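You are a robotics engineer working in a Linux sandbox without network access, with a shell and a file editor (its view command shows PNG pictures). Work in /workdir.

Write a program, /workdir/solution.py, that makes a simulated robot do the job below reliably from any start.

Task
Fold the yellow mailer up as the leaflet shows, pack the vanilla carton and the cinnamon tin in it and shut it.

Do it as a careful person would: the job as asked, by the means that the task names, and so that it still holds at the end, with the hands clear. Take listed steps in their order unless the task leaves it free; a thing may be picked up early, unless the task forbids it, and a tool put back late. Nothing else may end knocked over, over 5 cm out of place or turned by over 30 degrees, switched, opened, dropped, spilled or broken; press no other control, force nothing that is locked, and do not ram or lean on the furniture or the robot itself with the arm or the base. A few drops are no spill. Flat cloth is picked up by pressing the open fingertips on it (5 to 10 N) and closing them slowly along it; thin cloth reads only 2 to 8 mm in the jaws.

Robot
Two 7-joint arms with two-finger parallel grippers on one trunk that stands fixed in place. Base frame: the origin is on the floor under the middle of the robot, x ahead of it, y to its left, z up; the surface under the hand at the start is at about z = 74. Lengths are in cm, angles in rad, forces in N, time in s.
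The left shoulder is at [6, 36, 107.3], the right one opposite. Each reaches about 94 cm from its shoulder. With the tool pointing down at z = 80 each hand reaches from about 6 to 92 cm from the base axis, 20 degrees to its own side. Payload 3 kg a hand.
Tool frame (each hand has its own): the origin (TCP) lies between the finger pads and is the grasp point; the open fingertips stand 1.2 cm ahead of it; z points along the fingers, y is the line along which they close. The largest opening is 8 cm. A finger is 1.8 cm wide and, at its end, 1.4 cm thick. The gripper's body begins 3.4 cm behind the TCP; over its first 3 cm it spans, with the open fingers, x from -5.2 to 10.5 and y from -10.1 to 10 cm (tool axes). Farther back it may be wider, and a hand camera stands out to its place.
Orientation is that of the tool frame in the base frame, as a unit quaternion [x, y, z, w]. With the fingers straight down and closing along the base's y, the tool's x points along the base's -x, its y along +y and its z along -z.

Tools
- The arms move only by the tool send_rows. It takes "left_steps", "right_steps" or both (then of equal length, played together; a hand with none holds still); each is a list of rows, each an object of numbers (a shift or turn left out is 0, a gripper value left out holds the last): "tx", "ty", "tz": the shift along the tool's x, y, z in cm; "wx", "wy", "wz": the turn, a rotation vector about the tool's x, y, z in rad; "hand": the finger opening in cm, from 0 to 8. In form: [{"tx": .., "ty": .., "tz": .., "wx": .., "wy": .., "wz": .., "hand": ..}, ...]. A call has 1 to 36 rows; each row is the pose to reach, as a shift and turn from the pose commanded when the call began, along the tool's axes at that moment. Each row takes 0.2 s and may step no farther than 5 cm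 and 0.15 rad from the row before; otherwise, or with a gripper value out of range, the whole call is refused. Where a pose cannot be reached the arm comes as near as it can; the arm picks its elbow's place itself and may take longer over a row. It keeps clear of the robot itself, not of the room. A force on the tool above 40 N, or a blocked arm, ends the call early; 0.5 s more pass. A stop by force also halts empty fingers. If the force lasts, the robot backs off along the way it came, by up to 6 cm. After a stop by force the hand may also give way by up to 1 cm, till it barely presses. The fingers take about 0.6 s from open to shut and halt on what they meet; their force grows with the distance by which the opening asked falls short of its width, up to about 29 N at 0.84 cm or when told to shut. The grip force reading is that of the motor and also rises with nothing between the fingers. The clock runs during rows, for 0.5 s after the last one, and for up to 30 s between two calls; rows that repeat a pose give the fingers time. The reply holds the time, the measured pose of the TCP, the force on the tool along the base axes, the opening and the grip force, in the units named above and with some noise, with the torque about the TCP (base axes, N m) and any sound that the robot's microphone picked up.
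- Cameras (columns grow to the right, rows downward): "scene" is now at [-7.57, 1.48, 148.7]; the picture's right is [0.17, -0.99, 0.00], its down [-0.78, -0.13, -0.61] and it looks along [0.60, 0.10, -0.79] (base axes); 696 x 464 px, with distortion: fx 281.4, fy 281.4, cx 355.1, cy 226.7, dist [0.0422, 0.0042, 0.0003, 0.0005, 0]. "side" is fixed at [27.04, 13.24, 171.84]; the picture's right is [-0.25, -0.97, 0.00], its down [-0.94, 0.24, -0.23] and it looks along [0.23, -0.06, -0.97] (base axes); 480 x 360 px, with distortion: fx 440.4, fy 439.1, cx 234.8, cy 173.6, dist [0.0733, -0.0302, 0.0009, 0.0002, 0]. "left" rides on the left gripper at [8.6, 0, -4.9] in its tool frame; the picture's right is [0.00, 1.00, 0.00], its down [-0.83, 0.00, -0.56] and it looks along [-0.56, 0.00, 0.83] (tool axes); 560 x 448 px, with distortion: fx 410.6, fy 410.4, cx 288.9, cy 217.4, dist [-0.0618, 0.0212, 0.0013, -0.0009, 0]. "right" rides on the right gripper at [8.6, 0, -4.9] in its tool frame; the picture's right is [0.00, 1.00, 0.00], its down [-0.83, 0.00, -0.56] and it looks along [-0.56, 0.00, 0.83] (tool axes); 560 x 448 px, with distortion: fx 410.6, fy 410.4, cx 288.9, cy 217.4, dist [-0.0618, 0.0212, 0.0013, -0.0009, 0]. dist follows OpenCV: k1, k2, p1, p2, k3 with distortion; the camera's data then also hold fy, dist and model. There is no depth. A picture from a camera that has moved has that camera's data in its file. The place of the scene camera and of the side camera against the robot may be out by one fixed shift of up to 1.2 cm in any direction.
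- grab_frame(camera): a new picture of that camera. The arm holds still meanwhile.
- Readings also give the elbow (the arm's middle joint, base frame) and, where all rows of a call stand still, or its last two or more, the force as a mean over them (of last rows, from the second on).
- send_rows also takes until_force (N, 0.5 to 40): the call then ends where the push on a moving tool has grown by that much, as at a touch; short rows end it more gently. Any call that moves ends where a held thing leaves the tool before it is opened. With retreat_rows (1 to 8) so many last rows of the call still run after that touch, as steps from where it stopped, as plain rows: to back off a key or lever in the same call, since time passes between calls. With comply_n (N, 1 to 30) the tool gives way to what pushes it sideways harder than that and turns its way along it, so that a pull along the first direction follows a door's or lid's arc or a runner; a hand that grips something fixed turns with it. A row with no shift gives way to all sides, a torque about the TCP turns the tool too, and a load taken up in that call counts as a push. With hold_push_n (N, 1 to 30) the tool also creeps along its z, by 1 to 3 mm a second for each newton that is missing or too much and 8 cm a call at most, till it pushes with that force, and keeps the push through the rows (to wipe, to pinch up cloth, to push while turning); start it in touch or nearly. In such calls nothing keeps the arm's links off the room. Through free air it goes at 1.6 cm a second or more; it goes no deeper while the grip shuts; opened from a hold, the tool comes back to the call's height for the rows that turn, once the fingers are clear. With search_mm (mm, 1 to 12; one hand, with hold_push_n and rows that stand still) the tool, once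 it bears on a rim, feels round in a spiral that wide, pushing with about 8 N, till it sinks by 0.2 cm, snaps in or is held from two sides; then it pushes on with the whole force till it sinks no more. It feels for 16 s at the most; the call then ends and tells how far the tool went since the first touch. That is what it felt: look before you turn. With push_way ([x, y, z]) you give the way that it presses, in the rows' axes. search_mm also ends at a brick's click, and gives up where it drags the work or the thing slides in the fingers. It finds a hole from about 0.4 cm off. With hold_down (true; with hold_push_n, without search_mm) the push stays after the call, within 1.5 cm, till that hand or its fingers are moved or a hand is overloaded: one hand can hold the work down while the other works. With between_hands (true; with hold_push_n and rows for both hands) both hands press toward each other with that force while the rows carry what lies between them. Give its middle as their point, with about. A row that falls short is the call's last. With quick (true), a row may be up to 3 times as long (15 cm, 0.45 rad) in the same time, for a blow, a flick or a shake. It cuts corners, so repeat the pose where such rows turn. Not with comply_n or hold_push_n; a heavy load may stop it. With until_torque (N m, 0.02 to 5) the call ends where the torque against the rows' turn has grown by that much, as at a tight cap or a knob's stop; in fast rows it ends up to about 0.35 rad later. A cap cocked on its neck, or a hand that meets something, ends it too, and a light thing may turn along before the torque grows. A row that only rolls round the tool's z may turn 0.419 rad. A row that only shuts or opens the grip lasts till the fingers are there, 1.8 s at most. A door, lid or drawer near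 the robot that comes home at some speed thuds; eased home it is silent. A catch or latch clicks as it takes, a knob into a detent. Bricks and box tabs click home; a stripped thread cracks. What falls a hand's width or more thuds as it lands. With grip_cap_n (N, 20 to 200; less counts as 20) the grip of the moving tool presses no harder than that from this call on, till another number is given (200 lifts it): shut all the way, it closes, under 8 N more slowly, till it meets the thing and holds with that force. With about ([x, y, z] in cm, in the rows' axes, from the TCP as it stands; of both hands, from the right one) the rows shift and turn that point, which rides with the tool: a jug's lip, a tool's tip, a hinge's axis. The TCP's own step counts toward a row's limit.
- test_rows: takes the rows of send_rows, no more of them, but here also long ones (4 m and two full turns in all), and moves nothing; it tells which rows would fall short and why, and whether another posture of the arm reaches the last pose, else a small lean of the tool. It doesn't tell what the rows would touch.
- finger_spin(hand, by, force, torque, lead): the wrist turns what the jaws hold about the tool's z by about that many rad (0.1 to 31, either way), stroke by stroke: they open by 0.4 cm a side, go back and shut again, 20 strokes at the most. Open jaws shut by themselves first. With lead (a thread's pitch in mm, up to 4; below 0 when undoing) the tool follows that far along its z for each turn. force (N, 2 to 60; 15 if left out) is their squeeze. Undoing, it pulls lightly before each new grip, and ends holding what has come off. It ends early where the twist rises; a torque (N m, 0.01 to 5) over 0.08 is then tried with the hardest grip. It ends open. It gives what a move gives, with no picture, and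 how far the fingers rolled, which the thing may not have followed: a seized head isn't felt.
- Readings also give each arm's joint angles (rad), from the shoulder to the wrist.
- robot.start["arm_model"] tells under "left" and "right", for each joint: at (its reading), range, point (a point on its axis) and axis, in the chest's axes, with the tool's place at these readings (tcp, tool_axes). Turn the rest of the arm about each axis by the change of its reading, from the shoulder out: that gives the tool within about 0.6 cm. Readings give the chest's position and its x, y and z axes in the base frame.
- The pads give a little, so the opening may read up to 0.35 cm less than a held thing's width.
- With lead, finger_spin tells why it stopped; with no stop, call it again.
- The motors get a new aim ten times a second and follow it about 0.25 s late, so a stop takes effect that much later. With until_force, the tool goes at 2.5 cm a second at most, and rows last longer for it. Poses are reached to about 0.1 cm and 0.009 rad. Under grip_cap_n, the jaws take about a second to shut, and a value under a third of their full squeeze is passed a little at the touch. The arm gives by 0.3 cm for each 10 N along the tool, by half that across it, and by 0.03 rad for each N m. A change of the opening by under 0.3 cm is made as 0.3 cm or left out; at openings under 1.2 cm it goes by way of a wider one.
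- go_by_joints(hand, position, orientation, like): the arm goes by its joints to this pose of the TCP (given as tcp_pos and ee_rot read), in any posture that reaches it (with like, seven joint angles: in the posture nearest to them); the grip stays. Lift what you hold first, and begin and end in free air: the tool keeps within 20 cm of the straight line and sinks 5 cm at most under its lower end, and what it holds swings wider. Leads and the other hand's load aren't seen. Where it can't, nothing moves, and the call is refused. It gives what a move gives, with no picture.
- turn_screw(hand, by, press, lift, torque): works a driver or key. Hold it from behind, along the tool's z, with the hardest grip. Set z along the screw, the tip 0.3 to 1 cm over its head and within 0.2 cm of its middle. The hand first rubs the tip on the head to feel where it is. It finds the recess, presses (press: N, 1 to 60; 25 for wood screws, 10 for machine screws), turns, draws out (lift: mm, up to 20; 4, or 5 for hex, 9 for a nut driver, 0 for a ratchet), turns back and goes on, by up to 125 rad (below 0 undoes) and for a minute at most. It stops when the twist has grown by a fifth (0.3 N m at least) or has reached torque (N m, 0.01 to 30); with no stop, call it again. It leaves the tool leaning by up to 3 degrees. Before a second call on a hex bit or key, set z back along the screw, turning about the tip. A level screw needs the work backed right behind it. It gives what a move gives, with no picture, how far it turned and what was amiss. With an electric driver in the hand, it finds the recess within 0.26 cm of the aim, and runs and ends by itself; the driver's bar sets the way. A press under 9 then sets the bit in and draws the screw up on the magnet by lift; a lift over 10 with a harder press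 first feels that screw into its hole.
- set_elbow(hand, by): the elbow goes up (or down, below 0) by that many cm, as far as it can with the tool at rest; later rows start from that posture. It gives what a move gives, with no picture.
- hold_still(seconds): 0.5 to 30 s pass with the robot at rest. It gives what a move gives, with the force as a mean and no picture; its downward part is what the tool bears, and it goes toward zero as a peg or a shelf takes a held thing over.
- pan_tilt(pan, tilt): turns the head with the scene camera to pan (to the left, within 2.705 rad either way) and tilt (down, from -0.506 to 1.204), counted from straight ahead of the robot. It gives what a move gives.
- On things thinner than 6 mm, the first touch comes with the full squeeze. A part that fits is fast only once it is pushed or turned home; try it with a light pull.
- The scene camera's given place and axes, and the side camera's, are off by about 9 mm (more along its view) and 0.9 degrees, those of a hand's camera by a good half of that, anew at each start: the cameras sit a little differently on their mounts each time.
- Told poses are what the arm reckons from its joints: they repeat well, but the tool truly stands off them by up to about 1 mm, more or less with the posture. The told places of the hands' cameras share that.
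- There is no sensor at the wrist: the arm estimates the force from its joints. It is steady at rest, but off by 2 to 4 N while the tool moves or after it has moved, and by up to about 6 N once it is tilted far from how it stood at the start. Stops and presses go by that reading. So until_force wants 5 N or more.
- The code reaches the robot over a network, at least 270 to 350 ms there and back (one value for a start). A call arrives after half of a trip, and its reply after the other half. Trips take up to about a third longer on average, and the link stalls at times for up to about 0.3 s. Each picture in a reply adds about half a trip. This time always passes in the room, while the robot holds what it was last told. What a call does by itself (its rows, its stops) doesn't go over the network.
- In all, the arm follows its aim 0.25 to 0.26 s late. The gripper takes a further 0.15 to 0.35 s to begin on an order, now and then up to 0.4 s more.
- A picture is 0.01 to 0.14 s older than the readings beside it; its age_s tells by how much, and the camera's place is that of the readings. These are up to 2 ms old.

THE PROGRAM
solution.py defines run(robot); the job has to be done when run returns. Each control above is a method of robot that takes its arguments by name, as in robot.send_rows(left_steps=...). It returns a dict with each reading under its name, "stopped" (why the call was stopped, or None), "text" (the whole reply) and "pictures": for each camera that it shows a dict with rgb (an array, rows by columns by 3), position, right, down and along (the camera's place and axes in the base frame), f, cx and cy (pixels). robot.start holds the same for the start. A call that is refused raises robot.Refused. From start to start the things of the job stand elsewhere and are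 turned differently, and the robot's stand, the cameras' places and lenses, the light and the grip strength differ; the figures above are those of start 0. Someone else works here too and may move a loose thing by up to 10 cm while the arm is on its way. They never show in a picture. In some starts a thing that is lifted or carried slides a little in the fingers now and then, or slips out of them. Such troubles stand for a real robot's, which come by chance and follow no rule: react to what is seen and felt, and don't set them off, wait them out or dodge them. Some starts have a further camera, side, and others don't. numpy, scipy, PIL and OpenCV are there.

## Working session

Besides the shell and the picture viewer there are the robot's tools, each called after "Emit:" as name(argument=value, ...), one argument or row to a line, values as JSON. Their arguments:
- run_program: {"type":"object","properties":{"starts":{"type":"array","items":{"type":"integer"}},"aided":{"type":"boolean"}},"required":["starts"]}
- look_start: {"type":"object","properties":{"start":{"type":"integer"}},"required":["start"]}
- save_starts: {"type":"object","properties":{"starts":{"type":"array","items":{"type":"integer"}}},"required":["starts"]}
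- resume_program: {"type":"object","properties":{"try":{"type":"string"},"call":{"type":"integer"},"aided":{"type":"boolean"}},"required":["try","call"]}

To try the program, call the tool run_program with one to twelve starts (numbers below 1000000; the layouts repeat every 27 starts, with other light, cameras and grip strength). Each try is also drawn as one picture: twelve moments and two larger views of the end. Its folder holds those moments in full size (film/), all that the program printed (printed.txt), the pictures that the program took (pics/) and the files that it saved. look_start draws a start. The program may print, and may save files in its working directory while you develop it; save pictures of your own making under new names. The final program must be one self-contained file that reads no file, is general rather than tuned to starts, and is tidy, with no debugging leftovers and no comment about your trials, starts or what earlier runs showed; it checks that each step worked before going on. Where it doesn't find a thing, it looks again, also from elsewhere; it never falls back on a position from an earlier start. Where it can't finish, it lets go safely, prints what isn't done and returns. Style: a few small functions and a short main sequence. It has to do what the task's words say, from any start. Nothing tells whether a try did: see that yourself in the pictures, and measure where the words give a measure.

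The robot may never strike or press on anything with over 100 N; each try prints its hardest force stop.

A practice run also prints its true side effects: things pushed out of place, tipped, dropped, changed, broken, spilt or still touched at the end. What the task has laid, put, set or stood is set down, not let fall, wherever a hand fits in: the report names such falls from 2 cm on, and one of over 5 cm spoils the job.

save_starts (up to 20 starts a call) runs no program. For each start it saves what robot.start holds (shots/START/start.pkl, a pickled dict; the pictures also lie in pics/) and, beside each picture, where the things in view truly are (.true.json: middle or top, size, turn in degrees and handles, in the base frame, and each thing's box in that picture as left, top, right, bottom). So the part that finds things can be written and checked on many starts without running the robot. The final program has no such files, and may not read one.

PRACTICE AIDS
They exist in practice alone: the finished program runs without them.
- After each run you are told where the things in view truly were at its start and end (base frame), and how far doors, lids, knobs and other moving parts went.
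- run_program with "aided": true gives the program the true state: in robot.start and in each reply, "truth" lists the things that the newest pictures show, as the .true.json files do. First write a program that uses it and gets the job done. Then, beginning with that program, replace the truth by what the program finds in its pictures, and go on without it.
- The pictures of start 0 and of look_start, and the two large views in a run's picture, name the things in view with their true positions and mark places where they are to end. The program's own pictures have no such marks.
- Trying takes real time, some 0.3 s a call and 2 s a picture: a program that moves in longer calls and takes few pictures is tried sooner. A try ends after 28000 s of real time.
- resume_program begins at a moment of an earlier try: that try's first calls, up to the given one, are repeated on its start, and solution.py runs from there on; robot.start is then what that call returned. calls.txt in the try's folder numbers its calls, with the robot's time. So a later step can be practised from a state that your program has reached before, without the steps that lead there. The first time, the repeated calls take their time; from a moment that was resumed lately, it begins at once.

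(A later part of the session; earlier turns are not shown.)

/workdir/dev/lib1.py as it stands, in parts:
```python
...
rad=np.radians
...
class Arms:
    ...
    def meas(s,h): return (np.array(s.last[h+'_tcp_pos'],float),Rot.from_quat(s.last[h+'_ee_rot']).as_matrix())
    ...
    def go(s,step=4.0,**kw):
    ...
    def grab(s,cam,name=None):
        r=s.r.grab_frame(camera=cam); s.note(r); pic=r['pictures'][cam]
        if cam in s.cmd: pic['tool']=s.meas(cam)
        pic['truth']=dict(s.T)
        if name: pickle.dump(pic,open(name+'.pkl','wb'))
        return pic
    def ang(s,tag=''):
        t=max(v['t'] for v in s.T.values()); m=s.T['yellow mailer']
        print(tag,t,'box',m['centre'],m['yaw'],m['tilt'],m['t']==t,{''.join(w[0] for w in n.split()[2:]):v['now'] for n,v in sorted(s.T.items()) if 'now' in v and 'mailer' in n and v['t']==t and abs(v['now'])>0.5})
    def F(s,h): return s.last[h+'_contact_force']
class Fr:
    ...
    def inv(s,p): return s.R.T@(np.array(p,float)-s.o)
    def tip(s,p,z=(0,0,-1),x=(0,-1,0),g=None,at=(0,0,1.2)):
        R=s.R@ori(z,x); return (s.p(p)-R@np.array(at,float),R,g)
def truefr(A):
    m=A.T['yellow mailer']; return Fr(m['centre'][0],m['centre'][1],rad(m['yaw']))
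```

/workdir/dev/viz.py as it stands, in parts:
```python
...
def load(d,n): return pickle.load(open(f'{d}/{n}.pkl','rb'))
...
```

Emit:
run_program(
  starts=[22],
  aided=true,
)

```text
start 22: the program ran to its end; ended at 80 s after 51 calls; force stops 1, the hardest at 40 N; side effects: none; picture: runs/013_start22/film.png
truly, at the start (base frame, cm): yellow mailer middle [51.7, -6.1, 74.1], turned -86.0 degrees; vanilla carton middle [58.1, 21.1, 74.8], turned 19.0 degrees; yellow mailer inside top [52.1, -6.1, 74.3], turned -86.0 degrees; cinnamon tin middle [72.9, -24.5, 74.8], turned -99.0 degrees; yellow mailer left inner wall middle [50.4, 12.2, 74.1], turned to 0.0 degrees (shut 90.0, open 0.0); yellow mailer left wall top middle [50.7, 9.0, 74.1], turned to 0.0 degrees (shut 90.0, open 0.0); yellow mailer right inner wall middle [52.9, -24.4, 74.1], turned to 0.0 degrees (shut 90.0, open 0.0); yellow mailer left back ear middle [59.1, 5.3, 74.1], turned to 0.0 degrees (shut 90.0, open 0.0); yellow mailer right wall top middle [52.7, -21.1, 74.1], turned to 0.0 degrees (shut 90.0, open 0.0); yellow mailer left outer wall middle [50.9, 5.7, 74.1], turned to -0.0 degrees (shut 90.0, open 0.0); yellow mailer right back ear middle [60.6, -16.4, 74.1], turned to 0.0 degrees (shut 90.0, open 0.0); yellow mailer right outer wall middle [52.4, -17.9, 74.1], turned to -0.0 degrees (shut 90.0, open 0.0); yellow mailer left lid wing middle [67.6, 4.9, 74.1], turned to 0.0 degrees (shut 90.0, open 0.0); yellow mailer right lid wing middle [68.9, -14.8, 74.1], turned to 0.0 degrees (shut 90.0, open 0.0); yellow mailer left front ear middle [42.7, 4.2, 74.1], turned to -0.0 degrees (shut 90.0, open 0.0); yellow mailer right front ear middle [44.2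, -17.5, 74.1], turned to -0.0 degrees (shut 90.0, open 0.0)
truly, at the end (base frame, cm): yellow mailer middle [49.3, -7.7, 74.1], turned -84.0 degrees; vanilla carton middle [58.1, 21.1, 74.8], turned 19.0 degrees; yellow mailer inside top [49.7, -7.6, 74.3], turned -84.0 degrees; cinnamon tin middle [72.9, -24.5, 74.8], turned -99.0 degrees; yellow mailer back wall middle [57.6, -6.8, 74.1], turned to 0.0 degrees (shut 90.0, open 0.0); yellow mailer front wall middle [41.0, -8.5, 74.2], turned to 0.1 degrees (shut 90.0, open 0.0); yellow mailer left outer wall middle [48.1, 4.1, 74.2], turned to 0.0 degrees (shut 90.0, open 0.0); yellow mailer right outer wall middle [50.5, -19.4, 74.2], turned to 0.0 degrees (shut 90.0, open 0.0); yellow mailer left back ear middle [56.4, 4.0, 74.2], turned to 0.0 degrees (shut 90.0, open 0.0); yellow mailer right back ear middle [58.6, -17.6, 74.2], turned to 0.0 degrees (shut 90.0, open 0.0); yellow mailer lid middle [65.8, -6.0, 74.2], turned to 0.0 degrees (shut 90.0, open 0.0); yellow mailer left front ear middle [40.0, 2.3, 74.2], turned to 0.0 degrees (shut 90.0, open 0.0); yellow mailer left wall top middle [47.8, 7.4, 74.2], turned to -0.0 degrees (shut 90.0, open 0.0); yellow mailer right front ear middle [42.2, -19.3, 74.2], turned to 0.1 degrees (shut 90.0, open 0.0); yellow mailer right wall top middle [50.8, -22.7, 74.2], turned to -0.0 degrees (shut 90.0, open 0.0); yellow mailer left lid wing middle [64.8, 3.8, 74.2], turned to 0.0 degrees (shut 90.0, open 0.0)
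truly, parts that move: yellow mailer left inner wall turns from 90 (shut) to 0 (open) degrees: 0 at the start, 0 to 0 on the way, 0 at the end; yellow mailer left wall top turns from 90 (shut) to 0 (open) degrees: 0 at the start, 0 to 0 on the way, -0 at the end; yellow mailer right inner wall turns from 90 (shut) to 0 (open) degrees: 0 at the start, 0 to 0 on the way, 0 at the end; yellow mailer left back ear turns from 90 (shut) to 0 (open) degrees: 0 at the start, 0 to 0 on the way, 0 at the end; yellow mailer right wall top turns from 90 (shut) to 0 (open) degrees: 0 at the start, 0 to 0 on the way, -0 at the end; yellow mailer left outer wall turns from 90 (shut) to 0 (open) degrees: -0 at the start, -0 to -0 on the way, 0 at the end; yellow mailer right back ear turns from 90 (shut) to 0 (open) degrees: 0 at the start, 0 to 0 on the way, 0 at the end; yellow mailer right outer wall turns from 90 (shut) to 0 (open) degrees: -0 at the start, -0 to -0 on the way, 0 at the end
 0.0 box [51.7, -6.1, 74.1] -86.0 0 True {}
0.2 (0, 5) 0 1 (0, 0, -1) 8 -> [0.  1.7] -1.0 [0.4, -0.3, 3.1] [-0.5, -0.9, 3.0]
  ! 17.4 ['stopped in row 4 (left hand): the force on the tool passed its limit at 40 N (the readings are from after the stop); the commanded pose is now the measured one']
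-0.15 (0, -5) 0 1 (0, 0, -1) 8 -> [ 0.1 -2. ] 0.0 [-4.1, 3.8, 11.6] [0.2, -0.7, -0.4]
0.1 (-5, 0) 0 1 (0, 0, -1) 8 -> [-2.3  0. ] 1.0 [-1.0, 2.1, 5.7] [1.4, -1.3, 3.0]
0.1 (5, 0) 0 0.25 (0, 0, -1) 8 -> [ 2.4 -0.1] 0.0 [-0.4, 0.3, 5.1] [-1.2, 1.0, 5.7]
0.1 (0, 5) 0 3 (0, 0, -1) 8 -> [0.  2.5] -2.0 [-0.6, 2.3, 2.3] [-0.7, -2.3, 1.9]
0.0 (0, -5) 0 1 (0, 0, -1) 0 -> [ 0.1 -3.1] 1.0 [-1.7, 2.0, 7.3] [-0.1, 3.2, 8.2]
0.0 (0, 5) 0 1 (0.3, 0, -1) 8 -> [0.1 3. ] -1.0 [-1.9, 0.2, 6.6] [0.3, -2.8, 5.2]
0.0 (0, -5) 0 1 (0.3, 0, -1) 8 -> [ 0.1 -3.7] 1.0 [-0.6, 1.4, 8.0] [1.4, 1.4, 4.6]
0.0 (-5, 0) 0 1 (0.3, 0, -1) 8 -> [-2.8 -0.1] 1.0 [-2.0, 0.6, 6.2] [2.2, 1.9, 10.7]
0.0 (0, 0) 20 1 (0, 0, -1) 8 -> [-0.1  0.2] 2.0 [-1.9, 2.2, 6.9] [0.9, 1.0, 6.5]
```

```bash
cd /workdir
cat dev/lib1.py > solution.py; cat >> solution.py <<'E'
def run(robot):
    A=Arms(robot); M=truefr(A); A.ang()
    XL=(-1,0,0); XR=(1,0,0)
    both=lambda M,y,z,**k: A.go(left=[M.tip((-17.5,y,z),x=XL,g=0)],right=[M.tip((17.5,y,z),x=XR,g=0)],**k)
    both(M,7.5,10); both(M,7.5,0.7); both(M,7.5,0.1,step=0.3)
    M=Fr(38.5+5.4+1.0,-6.1,rad(-90))
    both(M,5.03+1.4,0.1,step=1); both(M,7.5,0.1); both(M,7.5,10)
    A.go(left=[M.tip((-25,5,25),x=XL)],right=[M.tip((20,0,20),x=XR)])
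    def fw(tag): A.grab('side'); A.ang(tag); print('    ',M.inv(A.meas('right')[0]).round(2),A.F('right'),A.last['right_gripper_width'])
    fw('pushed'); M=truefr(A)
    def P(a,r,g=None,n=0):
        a=rad(a); d=np.array([0,-np.cos(a),np.sin(a)]); nn=np.array([0,np.sin(a),np.cos(a)])
        return M.tip(np.array([3,-5.4,0.15])+d*r+nn*n,-d,(1,0,0),g)
    Z=(0,np.cos(rad(55)),-np.sin(rad(55))); X=(1,0,0)
    low=lambda y,z,w: M.tip((3,y+w/2*np.sin(rad(55)),z+w/2*np.cos(rad(55))),Z,X,w)
    A.go(right=[low(-13,10,5),low(-13,-1.6,5),low(-10.2,-1.6,5)]); fw('under')
    A.go(right=[low(-9.5,2,5),P(55,3.6,0.7)],step=0.6); fw('closed')
    A.go(right=[P(55,3.6,0)]*3); fw('shut')
    cur=55
    for a in (55,70,90,105,120):
        A.go(right=[P(b,3.6) for b in list(range(cur,a,5))+[a]]); fw(a)
        A.go(right=[P(a,3.6,7)]*4); fw('  rel')
        if a==90: A.last=robot.hold_still(seconds=20); fw('  20s')
        cur=int(max(55,A.T['yellow mailer front wall']['now']))
        A.go(right=[P(cur,3.6,7)]+[P(cur,3.6,0)]*4)
    A.go(right=[P(cur,3.6,7)]*3+[P(cur,12,7)]); fw('end')
E
```

```text
(no output)
```

Emit:
run_program(
  starts=[22],
  aided=true,
)

```text
start 22: the program ran to its end; ended at 97 s after 43 calls; force stops 0; side effects: none; picture: runs/014_start22/film.png
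truly, at the start (base frame, cm): yellow mailer middle [51.7, -6.1, 74.1], turned -86.0 degrees; vanilla carton middle [58.1, 21.1, 74.8], turned 19.0 degrees; yellow mailer inside top [52.1, -6.1, 74.3], turned -86.0 degrees; cinnamon tin middle [72.9, -24.5, 74.8], turned -99.0 degrees; yellow mailer left inner wall middle [50.4, 12.2, 74.1], turned to 0.0 degrees (shut 90.0, open 0.0); yellow mailer left wall top middle [50.7, 9.0, 74.1], turned to 0.0 degrees (shut 90.0, open 0.0); yellow mailer right inner wall middle [52.9, -24.4, 74.1], turned to 0.0 degrees (shut 90.0, open 0.0); yellow mailer left back ear middle [59.1, 5.3, 74.1], turned to 0.0 degrees (shut 90.0, open 0.0); yellow mailer right wall top middle [52.7, -21.1, 74.1], turned to 0.0 degrees (shut 90.0, open 0.0); yellow mailer left outer wall middle [50.9, 5.7, 74.1], turned to -0.0 degrees (shut 90.0, open 0.0); yellow mailer right back ear middle [60.6, -16.4, 74.1], turned to 0.0 degrees (shut 90.0, open 0.0); yellow mailer right outer wall middle [52.4, -17.9, 74.1], turned to -0.0 degrees (shut 90.0, open 0.0); yellow mailer left lid wing middle [67.6, 4.9, 74.1], turned to 0.0 degrees (shut 90.0, open 0.0); yellow mailer right lid wing middle [68.9, -14.8, 74.1], turned to 0.0 degrees (shut 90.0, open 0.0); yellow mailer left front ear middle [42.7, 4.2, 74.1], turned to -0.0 degrees (shut 90.0, open 0.0); yellow mailer right front ear middle [44.2, -17.5, 74.1], turned to -0.0 degrees (shut 90.0, open 0.0)
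truly, at the end (base frame, cm): yellow mailer middle [48.2, -5.9, 74.2], turned -89.0 degrees; vanilla carton middle [58.1, 21.1, 74.8], turned 19.0 degrees; yellow mailer inside top [48.6, -5.9, 74.3], turned -89.0 degrees; cinnamon tin middle [72.9, -24.5, 74.8], turned -99.0 degrees; yellow mailer front wall middle [40.1, -6.1, 75.4], turned to 25.4 degrees (shut 90.0, open 0.0); yellow mailer right front ear middle [40.4, -16.9, 75.4], turned to 0.0 degrees (shut 90.0, open 0.0); yellow mailer left front ear middle [40.0, 4.8, 75.4], turned to 0.0 degrees (shut 90.0, open 0.0); yellow mailer right outer wall middle [48.4, -17.7, 74.2], turned to 0.1 degrees (shut 90.0, open 0.0); yellow mailer right wall top middle [48.5, -21.0, 74.2], turned to -0.0 degrees (shut 90.0, open 0.0); yellow mailer left outer wall middle [47.9, 5.9, 74.2], turned to 0.1 degrees (shut 90.0, open 0.0); yellow mailer right inner wall middle [48.5, -24.2, 74.2], turned to 0.0 degrees (shut 90.0, open 0.0); yellow mailer left wall top middle [47.9, 9.2, 74.2], turned to -0.0 degrees (shut 90.0, open 0.0); yellow mailer left inner wall middle [47.8, 12.4, 74.2], turned to 0.0 degrees (shut 90.0, open 0.0); yellow mailer back wall middle [56.5, -5.7, 74.2], turned to 0.1 degrees (shut 90.0, open 0.0); yellow mailer right back ear middle [56.6, -16.6, 74.2], turned to 0.0 degrees (shut 90.0, open 0.0); yellow mailer left back ear middle [56.2, 5.1, 74.2], turned to 0.0 degrees (shut 90.0, open 0.0)
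truly, parts that move: yellow mailer left inner wall turns from 90 (shut) to 0 (open) degrees: 0 at the start, 0 to 0 on the way, 0 at the end; yellow mailer left wall top turns from 90 (shut) to 0 (open) degrees: 0 at the start, 0 to 0 on the way, -0 at the end; yellow mailer right inner wall turns from 90 (shut) to 0 (open) degrees: 0 at the start, 0 to 0 on the way, 0 at the end; yellow mailer left back ear turns from 90 (shut) to 0 (open) degrees: 0 at the start, 0 to 0 on the way, 0 at the end; yellow mailer right wall top turns from 90 (shut) to 0 (open) degrees: 0 at the start, 0 to 0 on the way, -0 at the end; yellow mailer left outer wall turns from 90 (shut) to 0 (open) degrees: -0 at the start, -0 to 0.2 on the way, 0.1 at the end; yellow mailer right back ear turns from 90 (shut) to 0 (open) degrees: 0 at the start, 0 to 0 on the way, 0 at the end; yellow mailer right outer wall turns from 90 (shut) to 0 (open) degrees: -0 at the start, -0 to 0.2 on the way, 0.1 at the end
 0.0 box [51.7, -6.1, 74.1] -86.0 0 True {}
pushed 13.4 box [44.9, -6.1, 74.2] -90.0 0 True {}
     [ 2.003e+01 -1.000e-02  2.115e+01] [1.1, 0.7, -0.2] 0.0
under 16.9 box [44.9, -6.1, 74.2] -90.0 0 True {}
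     [ 2.98 -8.92  0.82] [-1.6, 1.2, 0.5] 5.01
  ! 20.8 ['stopped in row 8 (right hand): the held thing left the tool; the commanded pose is now the measured one']
closed 20.8 box [45.4, -6.0, 74.9] -90.0 5 True {'bw': 3.0, 'fw': 32.7}
     [ 3.   -8.12  4.12] [-1.0, 1.0, 2.8] 0.28
shut 22.8 box [44.6, -6.0, 74.5] -90.0 3 True {'bw': 3.2, 'fw': 50.2}
     [ 3.   -8.16  4.12] [-0.2, 1.0, 2.1] 0.28
55 24.4 box [44.6, -6.0, 74.5] -90.0 3 True {'bw': 3.2, 'fw': 50.2}
     [ 3.   -8.16  4.13] [-0.7, 1.0, 2.2] 0.28
  rel 27.1 box [45.6, -6.0, 74.2] -90.0 0 True {'fw': 25.5}
     [ 3.   -8.14  4.07] [-0.7, 1.3, 2.3] 6.97
70 32.0 box [48.2, -5.9, 74.2] -89.0 0 True {'fw': 25.4}
     [ 3.05 -7.06  4.67] [-0.7, 0.4, 1.6] 0.0
  rel 35.0 box [48.2, -5.9, 74.2] -89.0 0 True {'fw': 25.4}
     [ 3.01 -7.06  4.66] [-0.7, -0.1, 1.0] 7.0
90 41.7 box [48.2, -5.9, 74.2] -89.0 0 True {'fw': 25.4}
     [ 3.   -5.44  4.97] [-0.7, -0.7, 0.7] 0.0
  rel 44.5 box [48.2, -5.9, 74.2] -89.0 0 True {'fw': 25.4}
     [ 3.01 -5.43  4.95] [-0.8, -0.2, 0.6] 7.0
  20s 65.9 box [48.2, -5.9, 74.2] -89.0 0 True {'fw': 25.4}
     [ 3.01 -5.43  4.95] [-1.1, -0.2, 0.6] 7.0
105 73.6 box [48.2, -5.9, 74.2] -89.0 0 True {'fw': 25.4}
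     [ 3.02 -4.17  4.85] [-0.3, 0.7, 0.2] 0.0
  rel 76.4 box [48.2, -5.9, 74.2] -89.0 0 True {'fw': 25.4}
     [ 3.02 -4.15  4.84] [-0.2, 0.8, 0.2] 7.03
120 85.0 box [48.2, -5.9, 74.2] -89.0 0 True {'fw': 25.4}
     [ 3.05 -3.06  4.3 ] [1.1, -0.6, -1.2] 0.0
  rel 88.0 box [48.2, -5.9, 74.2] -89.0 0 True {'fw': 25.4}
     [ 3.03 -3.07  4.3 ] [1.8, -0.8, -1.0] 7.03
end 95.8 box [48.2, -5.9, 74.2] -89.0 0 True {'fw': 25.4}
     [  3.01 -12.94  10.99] [0.6, 1.0, 0.8] 6.97
```

```bash
cd /workdir
sed -n 9,20p runs/014_start22/calls.txt | tr '\n' ';'
cat dev/lib1.py > solution.py; cat >> solution.py <<'E'
def run(robot):
    A=Arms(robot); M=Fr(44.9,-6.1,rad(-90))
    def fw(tag): A.grab('side'); A.ang(tag); print('    ',M.inv(A.meas('right')[0]).round(2),A.F('right'),A.last['right_ft_torque'],A.last['right_gripper_width'])
    def P(a,r,g=None,n=0):
        a=rad(a); d=np.array([0,-np.cos(a),np.sin(a)]); nn=np.array([0,np.sin(a),np.cos(a)])
        return M.tip(np.array([3,-5.4,0.15])+d*r+nn*n,-d,(1,0,0),g)
    cur=55; r=3.3
    for a in (90,105,115,125,125):
        A.go(right=[P(b,r) for b in list(range(cur,a,5))+[a]]); fw(a)
        if a==125 and cur>95: A.last=robot.hold_still(seconds=20)
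        A.go(right=[P(a-b,r,0.3+b/5) for b in range(0,31,5)]); fw('  rel')
        if a==105: A.last=robot.hold_still(seconds=20); fw('  20s')
        cur=int(max(55,A.T['yellow mailer front wall']['now'])); M=truefr(A); r=4.4
        A.go(right=[P(cur,r,7)]+[P(cur,r,0)]*4)
    A.go(right=[P(b,r) for b in list(range(cur,70,-5))+[70]]); fw('back70')
    A.go(right=[P(70+b,r,0.3+b/5) for b in range(0,26,5)]); fw('  rel')
    A.go(right=[P(95,12,7)]); fw('end')
E
```

```text
9 16.9 s send_rows;10 17.3 s grab_frame;11 20.8 s send_rows;12 21.1 s grab_frame;13 22.8 s send_rows;14 23.1 s grab_frame;15 24.4 s send_rows;16 24.7 s grab_frame;17 27.1 s send_rows;18 27.5 s grab_frame;19 30.4 s send_rows;20 32.0 s send_rows;
```

Emit:
resume_program(
  try="014_start22",
  call=15,
  aided=true,
)

```text
start 22: the program ran to its end; ended at 105 s after 33 calls; force stops 0; side effects: none; picture: runs/015_start22/film.png
truly, at the start (base frame, cm): yellow mailer middle [51.7, -6.1, 74.1], turned -86.0 degrees; vanilla carton middle [58.1, 21.1, 74.8], turned 19.0 degrees; yellow mailer inside top [52.1, -6.1, 74.3], turned -86.0 degrees; cinnamon tin middle [72.9, -24.5, 74.8], turned -99.0 degrees; yellow mailer left inner wall middle [50.4, 12.2, 74.1], turned to 0.0 degrees (shut 90.0, open 0.0); yellow mailer left wall top middle [50.7, 9.0, 74.1], turned to 0.0 degrees (shut 90.0, open 0.0); yellow mailer right inner wall middle [52.9, -24.4, 74.1], turned to 0.0 degrees (shut 90.0, open 0.0); yellow mailer left back ear middle [59.1, 5.3, 74.1], turned to 0.0 degrees (shut 90.0, open 0.0); yellow mailer right wall top middle [52.7, -21.1, 74.1], turned to 0.0 degrees (shut 90.0, open 0.0); yellow mailer left outer wall middle [50.9, 5.7, 74.1],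 turned to -0.0 degrees (shut 90.0, open 0.0); yellow mailer right back ear middle [60.6, -16.4, 74.1], turned to 0.0 degrees (shut 90.0, open 0.0); yellow mailer right outer wall middle [52.4, -17.9, 74.1], turned to -0.0 degrees (shut 90.0, open 0.0); yellow mailer left lid wing middle [67.6, 4.9, 74.1], turned to 0.0 degrees (shut 90.0, open 0.0); yellow mailer right lid wing middle [68.9, -14.8, 74.1], turned to 0.0 degrees (shut 90.0, open 0.0); yellow mailer left front ear middle [42.7, 4.2, 74.1], turned to -0.0 degrees (shut 90.0, open 0.0); yellow mailer right front ear middle [44.2, -17.5, 74.1], turned to -0.0 degrees (shut 90.0, open 0.0)
truly, at the end (base frame, cm): yellow mailer middle [55.1, -5.6, 74.2], turned -85.0 degrees; vanilla carton middle [58.1, 21.1, 74.8], turned 19.0 degrees; yellow mailer inside top [55.5, -5.6, 74.3], turned -85.0 degrees; cinnamon tin middle [72.9, -24.5, 74.8], turned -99.0 degrees; yellow mailer front wall middle [48.7, -6.2, 76.9], turned to 70.0 degrees (shut 90.0, open 0.0); yellow mailer right front ear middle [49.7, -17.0, 76.8], turned to 0.0 degrees (shut 90.0, open 0.0); yellow mailer right outer wall middle [56.1, -17.4, 74.2], turned to 0.2 degrees (shut 90.0, open 0.0); yellow mailer left front ear middle [47.8, 4.6, 76.8], turned to -0.0 degrees (shut 90.0, open 0.0); yellow mailer right wall top middle [56.4, -20.7, 74.2], turned to -0.0 degrees (shut 90.0, open 0.0); yellow mailer back wall middle [63.4, -4.9, 74.1], turned to 0.2 degrees (shut 90.0, open 0.0); yellow mailer right back ear middle [64.2, -15.7, 74.2], turned to 0.7 degrees (shut 90.0, open 0.0); yellow mailer left outer wall middle [54.1, 6.1, 74.2], turned to 0.1 degrees (shut 90.0, open 0.0); yellow mailer right inner wall middle [56.7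, -23.9, 74.2], turned to 0.0 degrees (shut 90.0, open 0.0); yellow mailer left wall top middle [53.8, 9.4, 74.2], turned to -0.1 degrees (shut 90.0, open 0.0); yellow mailer left back ear middle [62.3, 5.9, 74.2], turned to 0.2 degrees (shut 90.0, open 0.0); yellow mailer lid middle [71.6, -4.2, 74.2], turned to 0.0 degrees (shut 90.0, open 0.0)
truly, parts that move: yellow mailer left inner wall turns from 90 (shut) to 0 (open) degrees: 0 at the start, 0 to 0 on the way, -0 at the end; yellow mailer left wall top turns from 90 (shut) to 0 (open) degrees: 0 at the start, -0.1 to 0 on the way, -0.1 at the end; yellow mailer right inner wall turns from 90 (shut) to 0 (open) degrees: 0 at the start, 0 to 0 on the way, 0 at the end; yellow mailer left back ear turns from 90 (shut) to 0 (open) degrees: 0 at the start, 0 to 0.2 on the way, 0.2 at the end; yellow mailer right wall top turns from 90 (shut) to 0 (open) degrees: 0 at the start, 0 to 0 on the way, -0 at the end; yellow mailer left outer wall turns from 90 (shut) to 0 (open) degrees: -0 at the start, -0 to 0.2 on the way, 0.1 at the end; yellow mailer right back ear turns from 90 (shut) to 0 (open) degrees: 0 at the start, 0 to 0.7 on the way, 0.7 at the end; yellow mailer right outer wall turns from 90 (shut) to 0 (open) degrees: -0 at the start, -0 to 0.7 on the way, 0.2 at the end
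90 27.6 box [45.0, -6.0, 74.3] -90.0 1 True {'bw': 1.4, 'fw': 88.1, 'rbe': 0.7, 'row': 0.7}
     [ 3.   -5.37  4.64] [-2.2, -1.3, 0.7] [-0.1, -0.43, -0.11] 0.28
  rel 30.4 box [46.7, -6.0, 74.2] -90.0 0 True {'fw': 45.2, 'rbe': 0.7}
     [ 2.97 -7.58  4.01] [0.6, 1.2, 1.5] [-0.17, 0.18, 0.04] 6.33
105 37.2 box [47.1, -6.1, 74.1] -90.0 0 True {'fw': 101.9, 'rbe': 0.7}
     [ 2.95 -3.76  5.92] [1.5, 1.4, 9.5] [-0.34, -0.29, -0.05] 0.28
  rel 40.5 box [51.0, -6.0, 74.2] -87.0 0 True {'fw': 53.2, 'rbe': 0.7}
     [ 3.05 -6.81  5.59] [0.5, 1.3, 0.3] [0.07, 0.07, -0.06] 6.27
  20s 62.0 box [51.0, -6.0, 74.2] -87.0 0 True {'fw': 53.2, 'rbe': 0.7}
     [ 3.04 -6.88  5.53] [0.1, 0.5, 1.0] [0.12, 0.04, -0.04] 6.27
115 69.7 box [51.1, -5.9, 74.1] -87.0 0 True {'fw': 114.3, 'rbe': 0.7}
     [ 3.01 -3.03  5.22] [-0.7, -0.4, 1.2] [-0.2, -0.12, 0.02] 0.25
  rel 72.5 box [53.9, -5.7, 74.2] -86.0 0 True {'fw': 60.0, 'rbe': 0.7}
     [ 3.07 -5.78  5.68] [0.6, -0.5, 0.4] [0.1, 0.11, -0.01] 6.24
125 81.5 box [54.0, -5.7, 74.1] -86.0 0 True {'fw': 124.4, 'rbe': 0.7}
     [ 3.03 -2.2   4.7 ] [-0.8, -0.4, 1.5] [0.0, -0.19, 0.09] 0.25
  rel 84.3 box [55.0, -5.6, 74.2] -85.0 0 True {'fw': 66.9, 'rbe': 0.7}
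     [ 2.99 -4.85  5.68] [1.9, -0.5, 0.3] [0.1, 0.08, -0.08] 6.33
125 91.9 box [55.1, -5.5, 74.2] -85.0 0 True {'fw': 124.7, 'rbe': 0.7}
     [ 3.01 -2.15  4.7 ] [-0.4, -0.1, 3.3] [-0.14, -0.27, 0.17] 0.25
  rel 94.7 box [55.1, -5.6, 74.2] -85.0 0 True {'fw': 70.0, 'rbe': 0.7}
     [ 3.03 -4.83  5.66] [1.2, 0.0, -0.2] [0.12, 0.11, 0.07] 6.27
back70 100.0 box [55.1, -5.6, 74.2] -85.0 0 True {'fw': 69.7, 'rbe': 0.7}
     [ 3.03 -7.31  5.33] [1.3, 2.1, 1.3] [-0.33, 0.27, 0.01] 0.25
  rel 102.7 box [55.1, -5.6, 74.2] -85.0 0 True {'fw': 70.3, 'rbe': 0.7}
     [ 3.   -4.86  5.59] [-0.5, 0.1, -0.3] [-0.02, 0.01, -0.06] 5.29
end 104.4 box [55.1, -5.6, 74.2] -85.0 0 True {'fw': 70.0, 'rbe': 0.7}
     [ 3.   -4.19 13.18] [0.6, -0.9, -1.1] [0.09, -0.02, -0.13] 7.0
```

```bash
cd /workdir
cat > dev/kin.py <<'E'
import numpy as np, pickle
from scipy.spatial.transform import Rotation as Rot
MODEL=pickle.load(open('/workdir/shots/0/start.pkl','rb'))['arm_model']; CH=np.array([0,0,107.3])
def rod(a,t):
    K=np.array([[0,-a[2],a[1]],[a[2],0,-a[0]],[-a[1],a[0],0]]); return np.eye(3)+np.sin(t)*K+(1-np.cos(t))*K@K
def fk(h,q):
    m=MODEL[h]; R=np.eye(3); t=CH.copy(); pts=[]; ax=[]
    for i in range(7):
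        a=np.array(m['axis'][i]); a=a/np.linalg.norm(a); p=np.array(m['point'][i])
        pts.append(R@p+t); ax.append(R@a)
        Q=rod(a,q[i]-m['at'][i]); t=t+R@(p-Q@p); R=R@Q
    return R@np.array(m['tcp'])+t, R@np.array(m['tool_axes']).T, np.array(pts), np.array(ax)
HOME=np.array([0.1,0.1,0.1,2.1,0,0.9,0.3])
def ik(h,p,R,q=None,pull=0.0,it=200):
    q=np.array(HOME if q is None else q,float); lo,hi=np.array(MODEL[h]['range']).T
    for k in range(it):
        t,Q,pts,ax=fk(h,q); e=np.r_[(p-t)/30,Rot.from_matrix(R@Q.T).as_rotvec()]
        J=np.vstack([np.cross(ax,t-pts).T/30,ax.T]); Ji=J.T@np.linalg.inv(J@J.T+1e-3*np.eye(6))
        dq=Ji@e
        if pull and k<it-30:
            mid=(lo+hi)/2; g=-((q-mid)/(hi-lo)*2)**3; dq+=(np.eye(7)-Ji@J)@g*pull
        elif np.linalg.norm(e)<1e-4: break
        q=np.clip(q+dq*min(1,0.3/np.abs(dq).max()),lo,hi)
    return q,np.linalg.norm(e),np.min(np.minimum(q-lo,hi-q))
E
python3 - <<'E'
import sys; sys.path.insert(0,'dev')
from kin import *; from lib1 import *
np.set_printoptions(precision=2,suppress=True,linewidth=170)
def show(n,h,pose,q=None):
    q,e,m=ik(h,pose[0],pose[1],q,pull=0.3); _,_,pts,ax=fk(h,q); print(n,h,q,'err %.3f margin %.2f'%(e,m),'elbow',pts[3].round(0),'wrist',pts[4].round(0),'j6ax',ax[5]); return q
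for edge,y0 in ((28.5,8),(43.5,-12)):
  for yaw in (-90,-120):
    M=Fr(edge+14,y0,rad(yaw)); print(edge,y0,yaw)
    p=rad(22)
    show('ear ','right',M.tip((6,-8,3.7),(-np.cos(p),0,-np.sin(p)),(0,0,1)))
    show('ear2','right',M.tip((13,11,3.7),(-np.cos(p),0,-np.sin(p)),(0,0,1)))
    show('hold','left',M.tip((-4,-5.4,3.5),(0.5,0,-1),(-1,0,0)))
    show('roll','right',M.tip((18,-1,3),(-0.8,0,-0.6),(0,-1,0)))
    show('roll','right',M.tip((8,-1,2),(0,0,-1),(0,-1,0)))
    q=None
    for a in (30,90,145):
        d=np.array([0,np.cos(rad(a)),np.sin(rad(a))]); q=show(f'lid{a}','right',M.tip(np.array([6,5.4,0])+15*d,-np.array([1,0,0])*0.8-0.6*d,d),q)
E
```

```text
28.5 8 -90
ear  right [-0.2   0.71  0.76  2.48  2.06  0.72 -0.14] err 0.000 margin 0.55 elbow [ 32. -35. 127.] wrist [ 36. -15.  94.] j6ax [ 0.99 -0.05 -0.13]
ear2 right [-0.29  0.79  0.61  2.14  1.47  0.76  0.35] err 0.000 margin 0.90 elbow [ 33. -39. 125.] wrist [ 50. -22.  94.] j6ax [0.94 0.13 0.32]
hold left [ 0.74  0.27 -0.07  2.63  1.72  0.38 -2.57] err 0.000 margin 0.41 elbow [ 18.  25. 136.] wrist [ 32.  15. 100.] j6ax [-0.84  0.48 -0.24]
roll right [-0.26  0.51  0.63  2.51  1.7   0.6  -1.38] err 0.000 margin 0.52 elbow [ 28. -37. 132.] wrist [ 40. -22.  97.] j6ax [0.98 0.11 0.15]
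roll right [ 1.24  0.52 -0.38  2.32  0.52  0.38  0.42] err 0.000 margin 0.72 elbow [ 16. -16. 131.] wrist [33. -4. 98.] j6ax [-0.41  0.91 -0.  ]
lid30 right [ 0.42  1.02 -0.16  1.38  1.28  1.6   1.83] err 0.000 margin 0.25 elbow [ 35. -25. 117.] wrist [ 66. -17.  95.] j6ax [0.54 0.58 0.61]
lid90 right [0.17 0.29 0.44 2.32 1.61 0.62 0.71] err 0.000 margin 0.72 elbow [ 21. -30. 135.] wrist [ 42. -12. 107.] j6ax [0.76 0.39 0.52]
lid145 right [-0.42  0.7   1.02  2.67  2.86  0.93 -1.64] err 0.006 margin 0.00 elbow [ 30. -39. 129.] wrist [ 30. -16.  97.] j6ax [ 0.62 -0.6  -0.51]
28.5 8 -120
ear  right [-0.34  1.06  0.95  2.54  2.86  0.95 -0.9 ] err 0.046 margin 0.00 elbow [ 36. -39. 119.] wrist [ 29. -12.  91.] j6ax [ 0.43 -0.54 -0.72]
ear2 right [-0.48  0.69  0.74  2.52  2.38  0.81 -0.3 ] err 0.000 margin 0.48 elbow [ 31. -43. 128.] wrist [ 39. -25.  94.] j6ax [ 0.77 -0.57 -0.27]
hold left [-0.39  0.42  0.8   2.63  0.53  0.32 -2.23] err 0.000 margin 0.41 elbow [ 25.  37. 134.] wrist [36. 22. 99.] j6ax [-0.18  0.92 -0.35]
roll right [ 0.37  0.32  0.31  2.78  2.82  0.84 -1.66] err 0.000 margin 0.05 elbow [ 21. -27. 135.] wrist [ 27. -18.  97.] j6ax [ 0.83 -0.55 -0.07]
roll right [ 1.53  0.55 -0.56  2.34  0.75  0.42  0.86] err 0.000 margin 0.69 elbow [ 11. -14. 131.] wrist [29. -1. 98.] j6ax [-0.33  0.94 -0.  ]
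lid30 right [-0.16  0.69  0.42  2.1   1.45  1.01  1.57] err 0.000 margin 0.51 elbow [ 32. -37. 127.] wrist [ 53. -25.  96.] j6ax [0.9  0.17 0.4 ]
lid90 right [ 0.86  0.15 -0.12  2.46  2.53  0.44  0.4 ] err 0.000 margin 0.33 elbow [ 15. -27. 137.] wrist [ 35.  -9. 109.] j6ax [ 0.91 -0.26  0.31]
lid145 right [-0.59  1.73  1.04  2.68  2.86  1.64 -2.57] err 0.115 margin 0.00 elbow [ 35. -47.  98.] wrist [ 20. -12.  91.] j6ax [-0.18 -0.21 -0.96]
43.5 -12 -90
ear  right [-0.47  0.65  0.48  2.33  1.32  0.94  0.29] err 0.000 margin 0.70 elbow [ 30. -44. 128.] wrist [ 47. -35.  94.] j6ax [0.96 0.11 0.27]
ear2 right [-0.27  0.92  0.19  1.66  1.14  1.21  0.63] err 0.000 margin 0.81 elbow [ 35. -43. 120.] wrist [ 63. -43.  92.] j6ax [0.81 0.22 0.55]
hold left [ 0.5   0.67  0.27  2.    0.8   0.26 -1.64] err 0.000 margin 0.83 elbow [ 28.  22. 127.] wrist [43.  1. 97.] j6ax [-0.07  0.89 -0.45]
roll right [-0.46  0.63  0.33  2.16  1.01  0.89 -1.04] err 0.000 margin 0.87 elbow [ 29. -45. 128.] wrist [ 52. -43.  96.] j6ax [0.86 0.3  0.41]
roll right [ 0.69  0.55 -0.33  2.24  0.44  0.41 -0.01] err 0.000 margin 0.79 elbow [ 26. -23. 130.] wrist [ 48. -20.  98.] j6ax [ 0.01  1.   -0.  ]
lid30 right [-0.17  1.66  0.75  0.32  0.26  1.92  2.08] err 0.169 margin 0.00 elbow [ 37. -36.  99.] wrist [ 76. -39.  92.] j6ax [0.24 0.5  0.83]
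lid90 right [2.86 1.51 2.39 0.1  2.34 2.98 2.08] err 4.165 margin 0.00 elbow [-25. -33. 115.] wrist [-62. -19. 115.] j6ax [-0.14  0.02 -0.99]
lid145 right [-2.86 -1.73  2.86  0.1   2.86 -0.58 -3.65] err 2.984 margin 0.00 elbow [ 35. -30.  95.] wrist [ 73. -18.  92.] j6ax [ 0.34 -0.78  0.52]
43.5 -12 -120
ear  right [-0.6   0.69  0.74  2.51  2.22  0.77 -0.22] err 0.000 margin 0.52 elbow [ 30. -45. 128.] wrist [ 41. -29.  94.] j6ax [ 0.81 -0.56 -0.2 ]
ear2 right [-0.75  0.76  0.62  2.21  1.61  0.74  0.25] err 0.000 margin 0.83 elbow [ 29. -51. 126.] wrist [ 50. -42.  94.] j6ax [ 0.89 -0.4   0.23]
hold left [ 0.21  0.78  0.45  1.85  0.29  0.58 -1.8 ] err 0.000 margin 0.95 elbow [ 32.  27. 125.] wrist [51.  5. 98.] j6ax [ 0.24  0.87 -0.44]
roll right [-0.58  0.45  0.52  2.57  1.89  0.66 -1.46] err 0.000 margin 0.46 elbow [ 25. -44. 133.] wrist [ 41. -37.  97.] j6ax [ 0.89 -0.44  0.09]
roll right [ 1.05  0.58 -0.59  2.32  0.78  0.45  0.33] err 0.000 margin 0.72 elbow [ 21. -18. 130.] wrist [ 44. -17.  98.] j6ax [0.19 0.98 0.  ]
lid30 right [-0.05  0.94 -0.14  1.53  1.31  1.53  1.78] err 0.000 margin 0.29 elbow [ 36. -39. 119.] wrist [ 66. -45.  95.] j6ax [0.79 0.22 0.57]
lid90 right [-0.21  0.25  0.4   2.36  1.74  0.6   0.67] err 0.000 margin 0.68 elbow [ 22. -36. 136.] wrist [ 48. -29. 108.] j6ax [ 0.87 -0.07  0.5 ]
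lid145 right [-1.05  1.02  1.09  2.68  2.86  0.96 -2.01] err 0.088 margin 0.00 elbow [ 27. -57. 121.] wrist [ 35. -29.  95.] j6ax [ 0.11 -0.64 -0.76]
```

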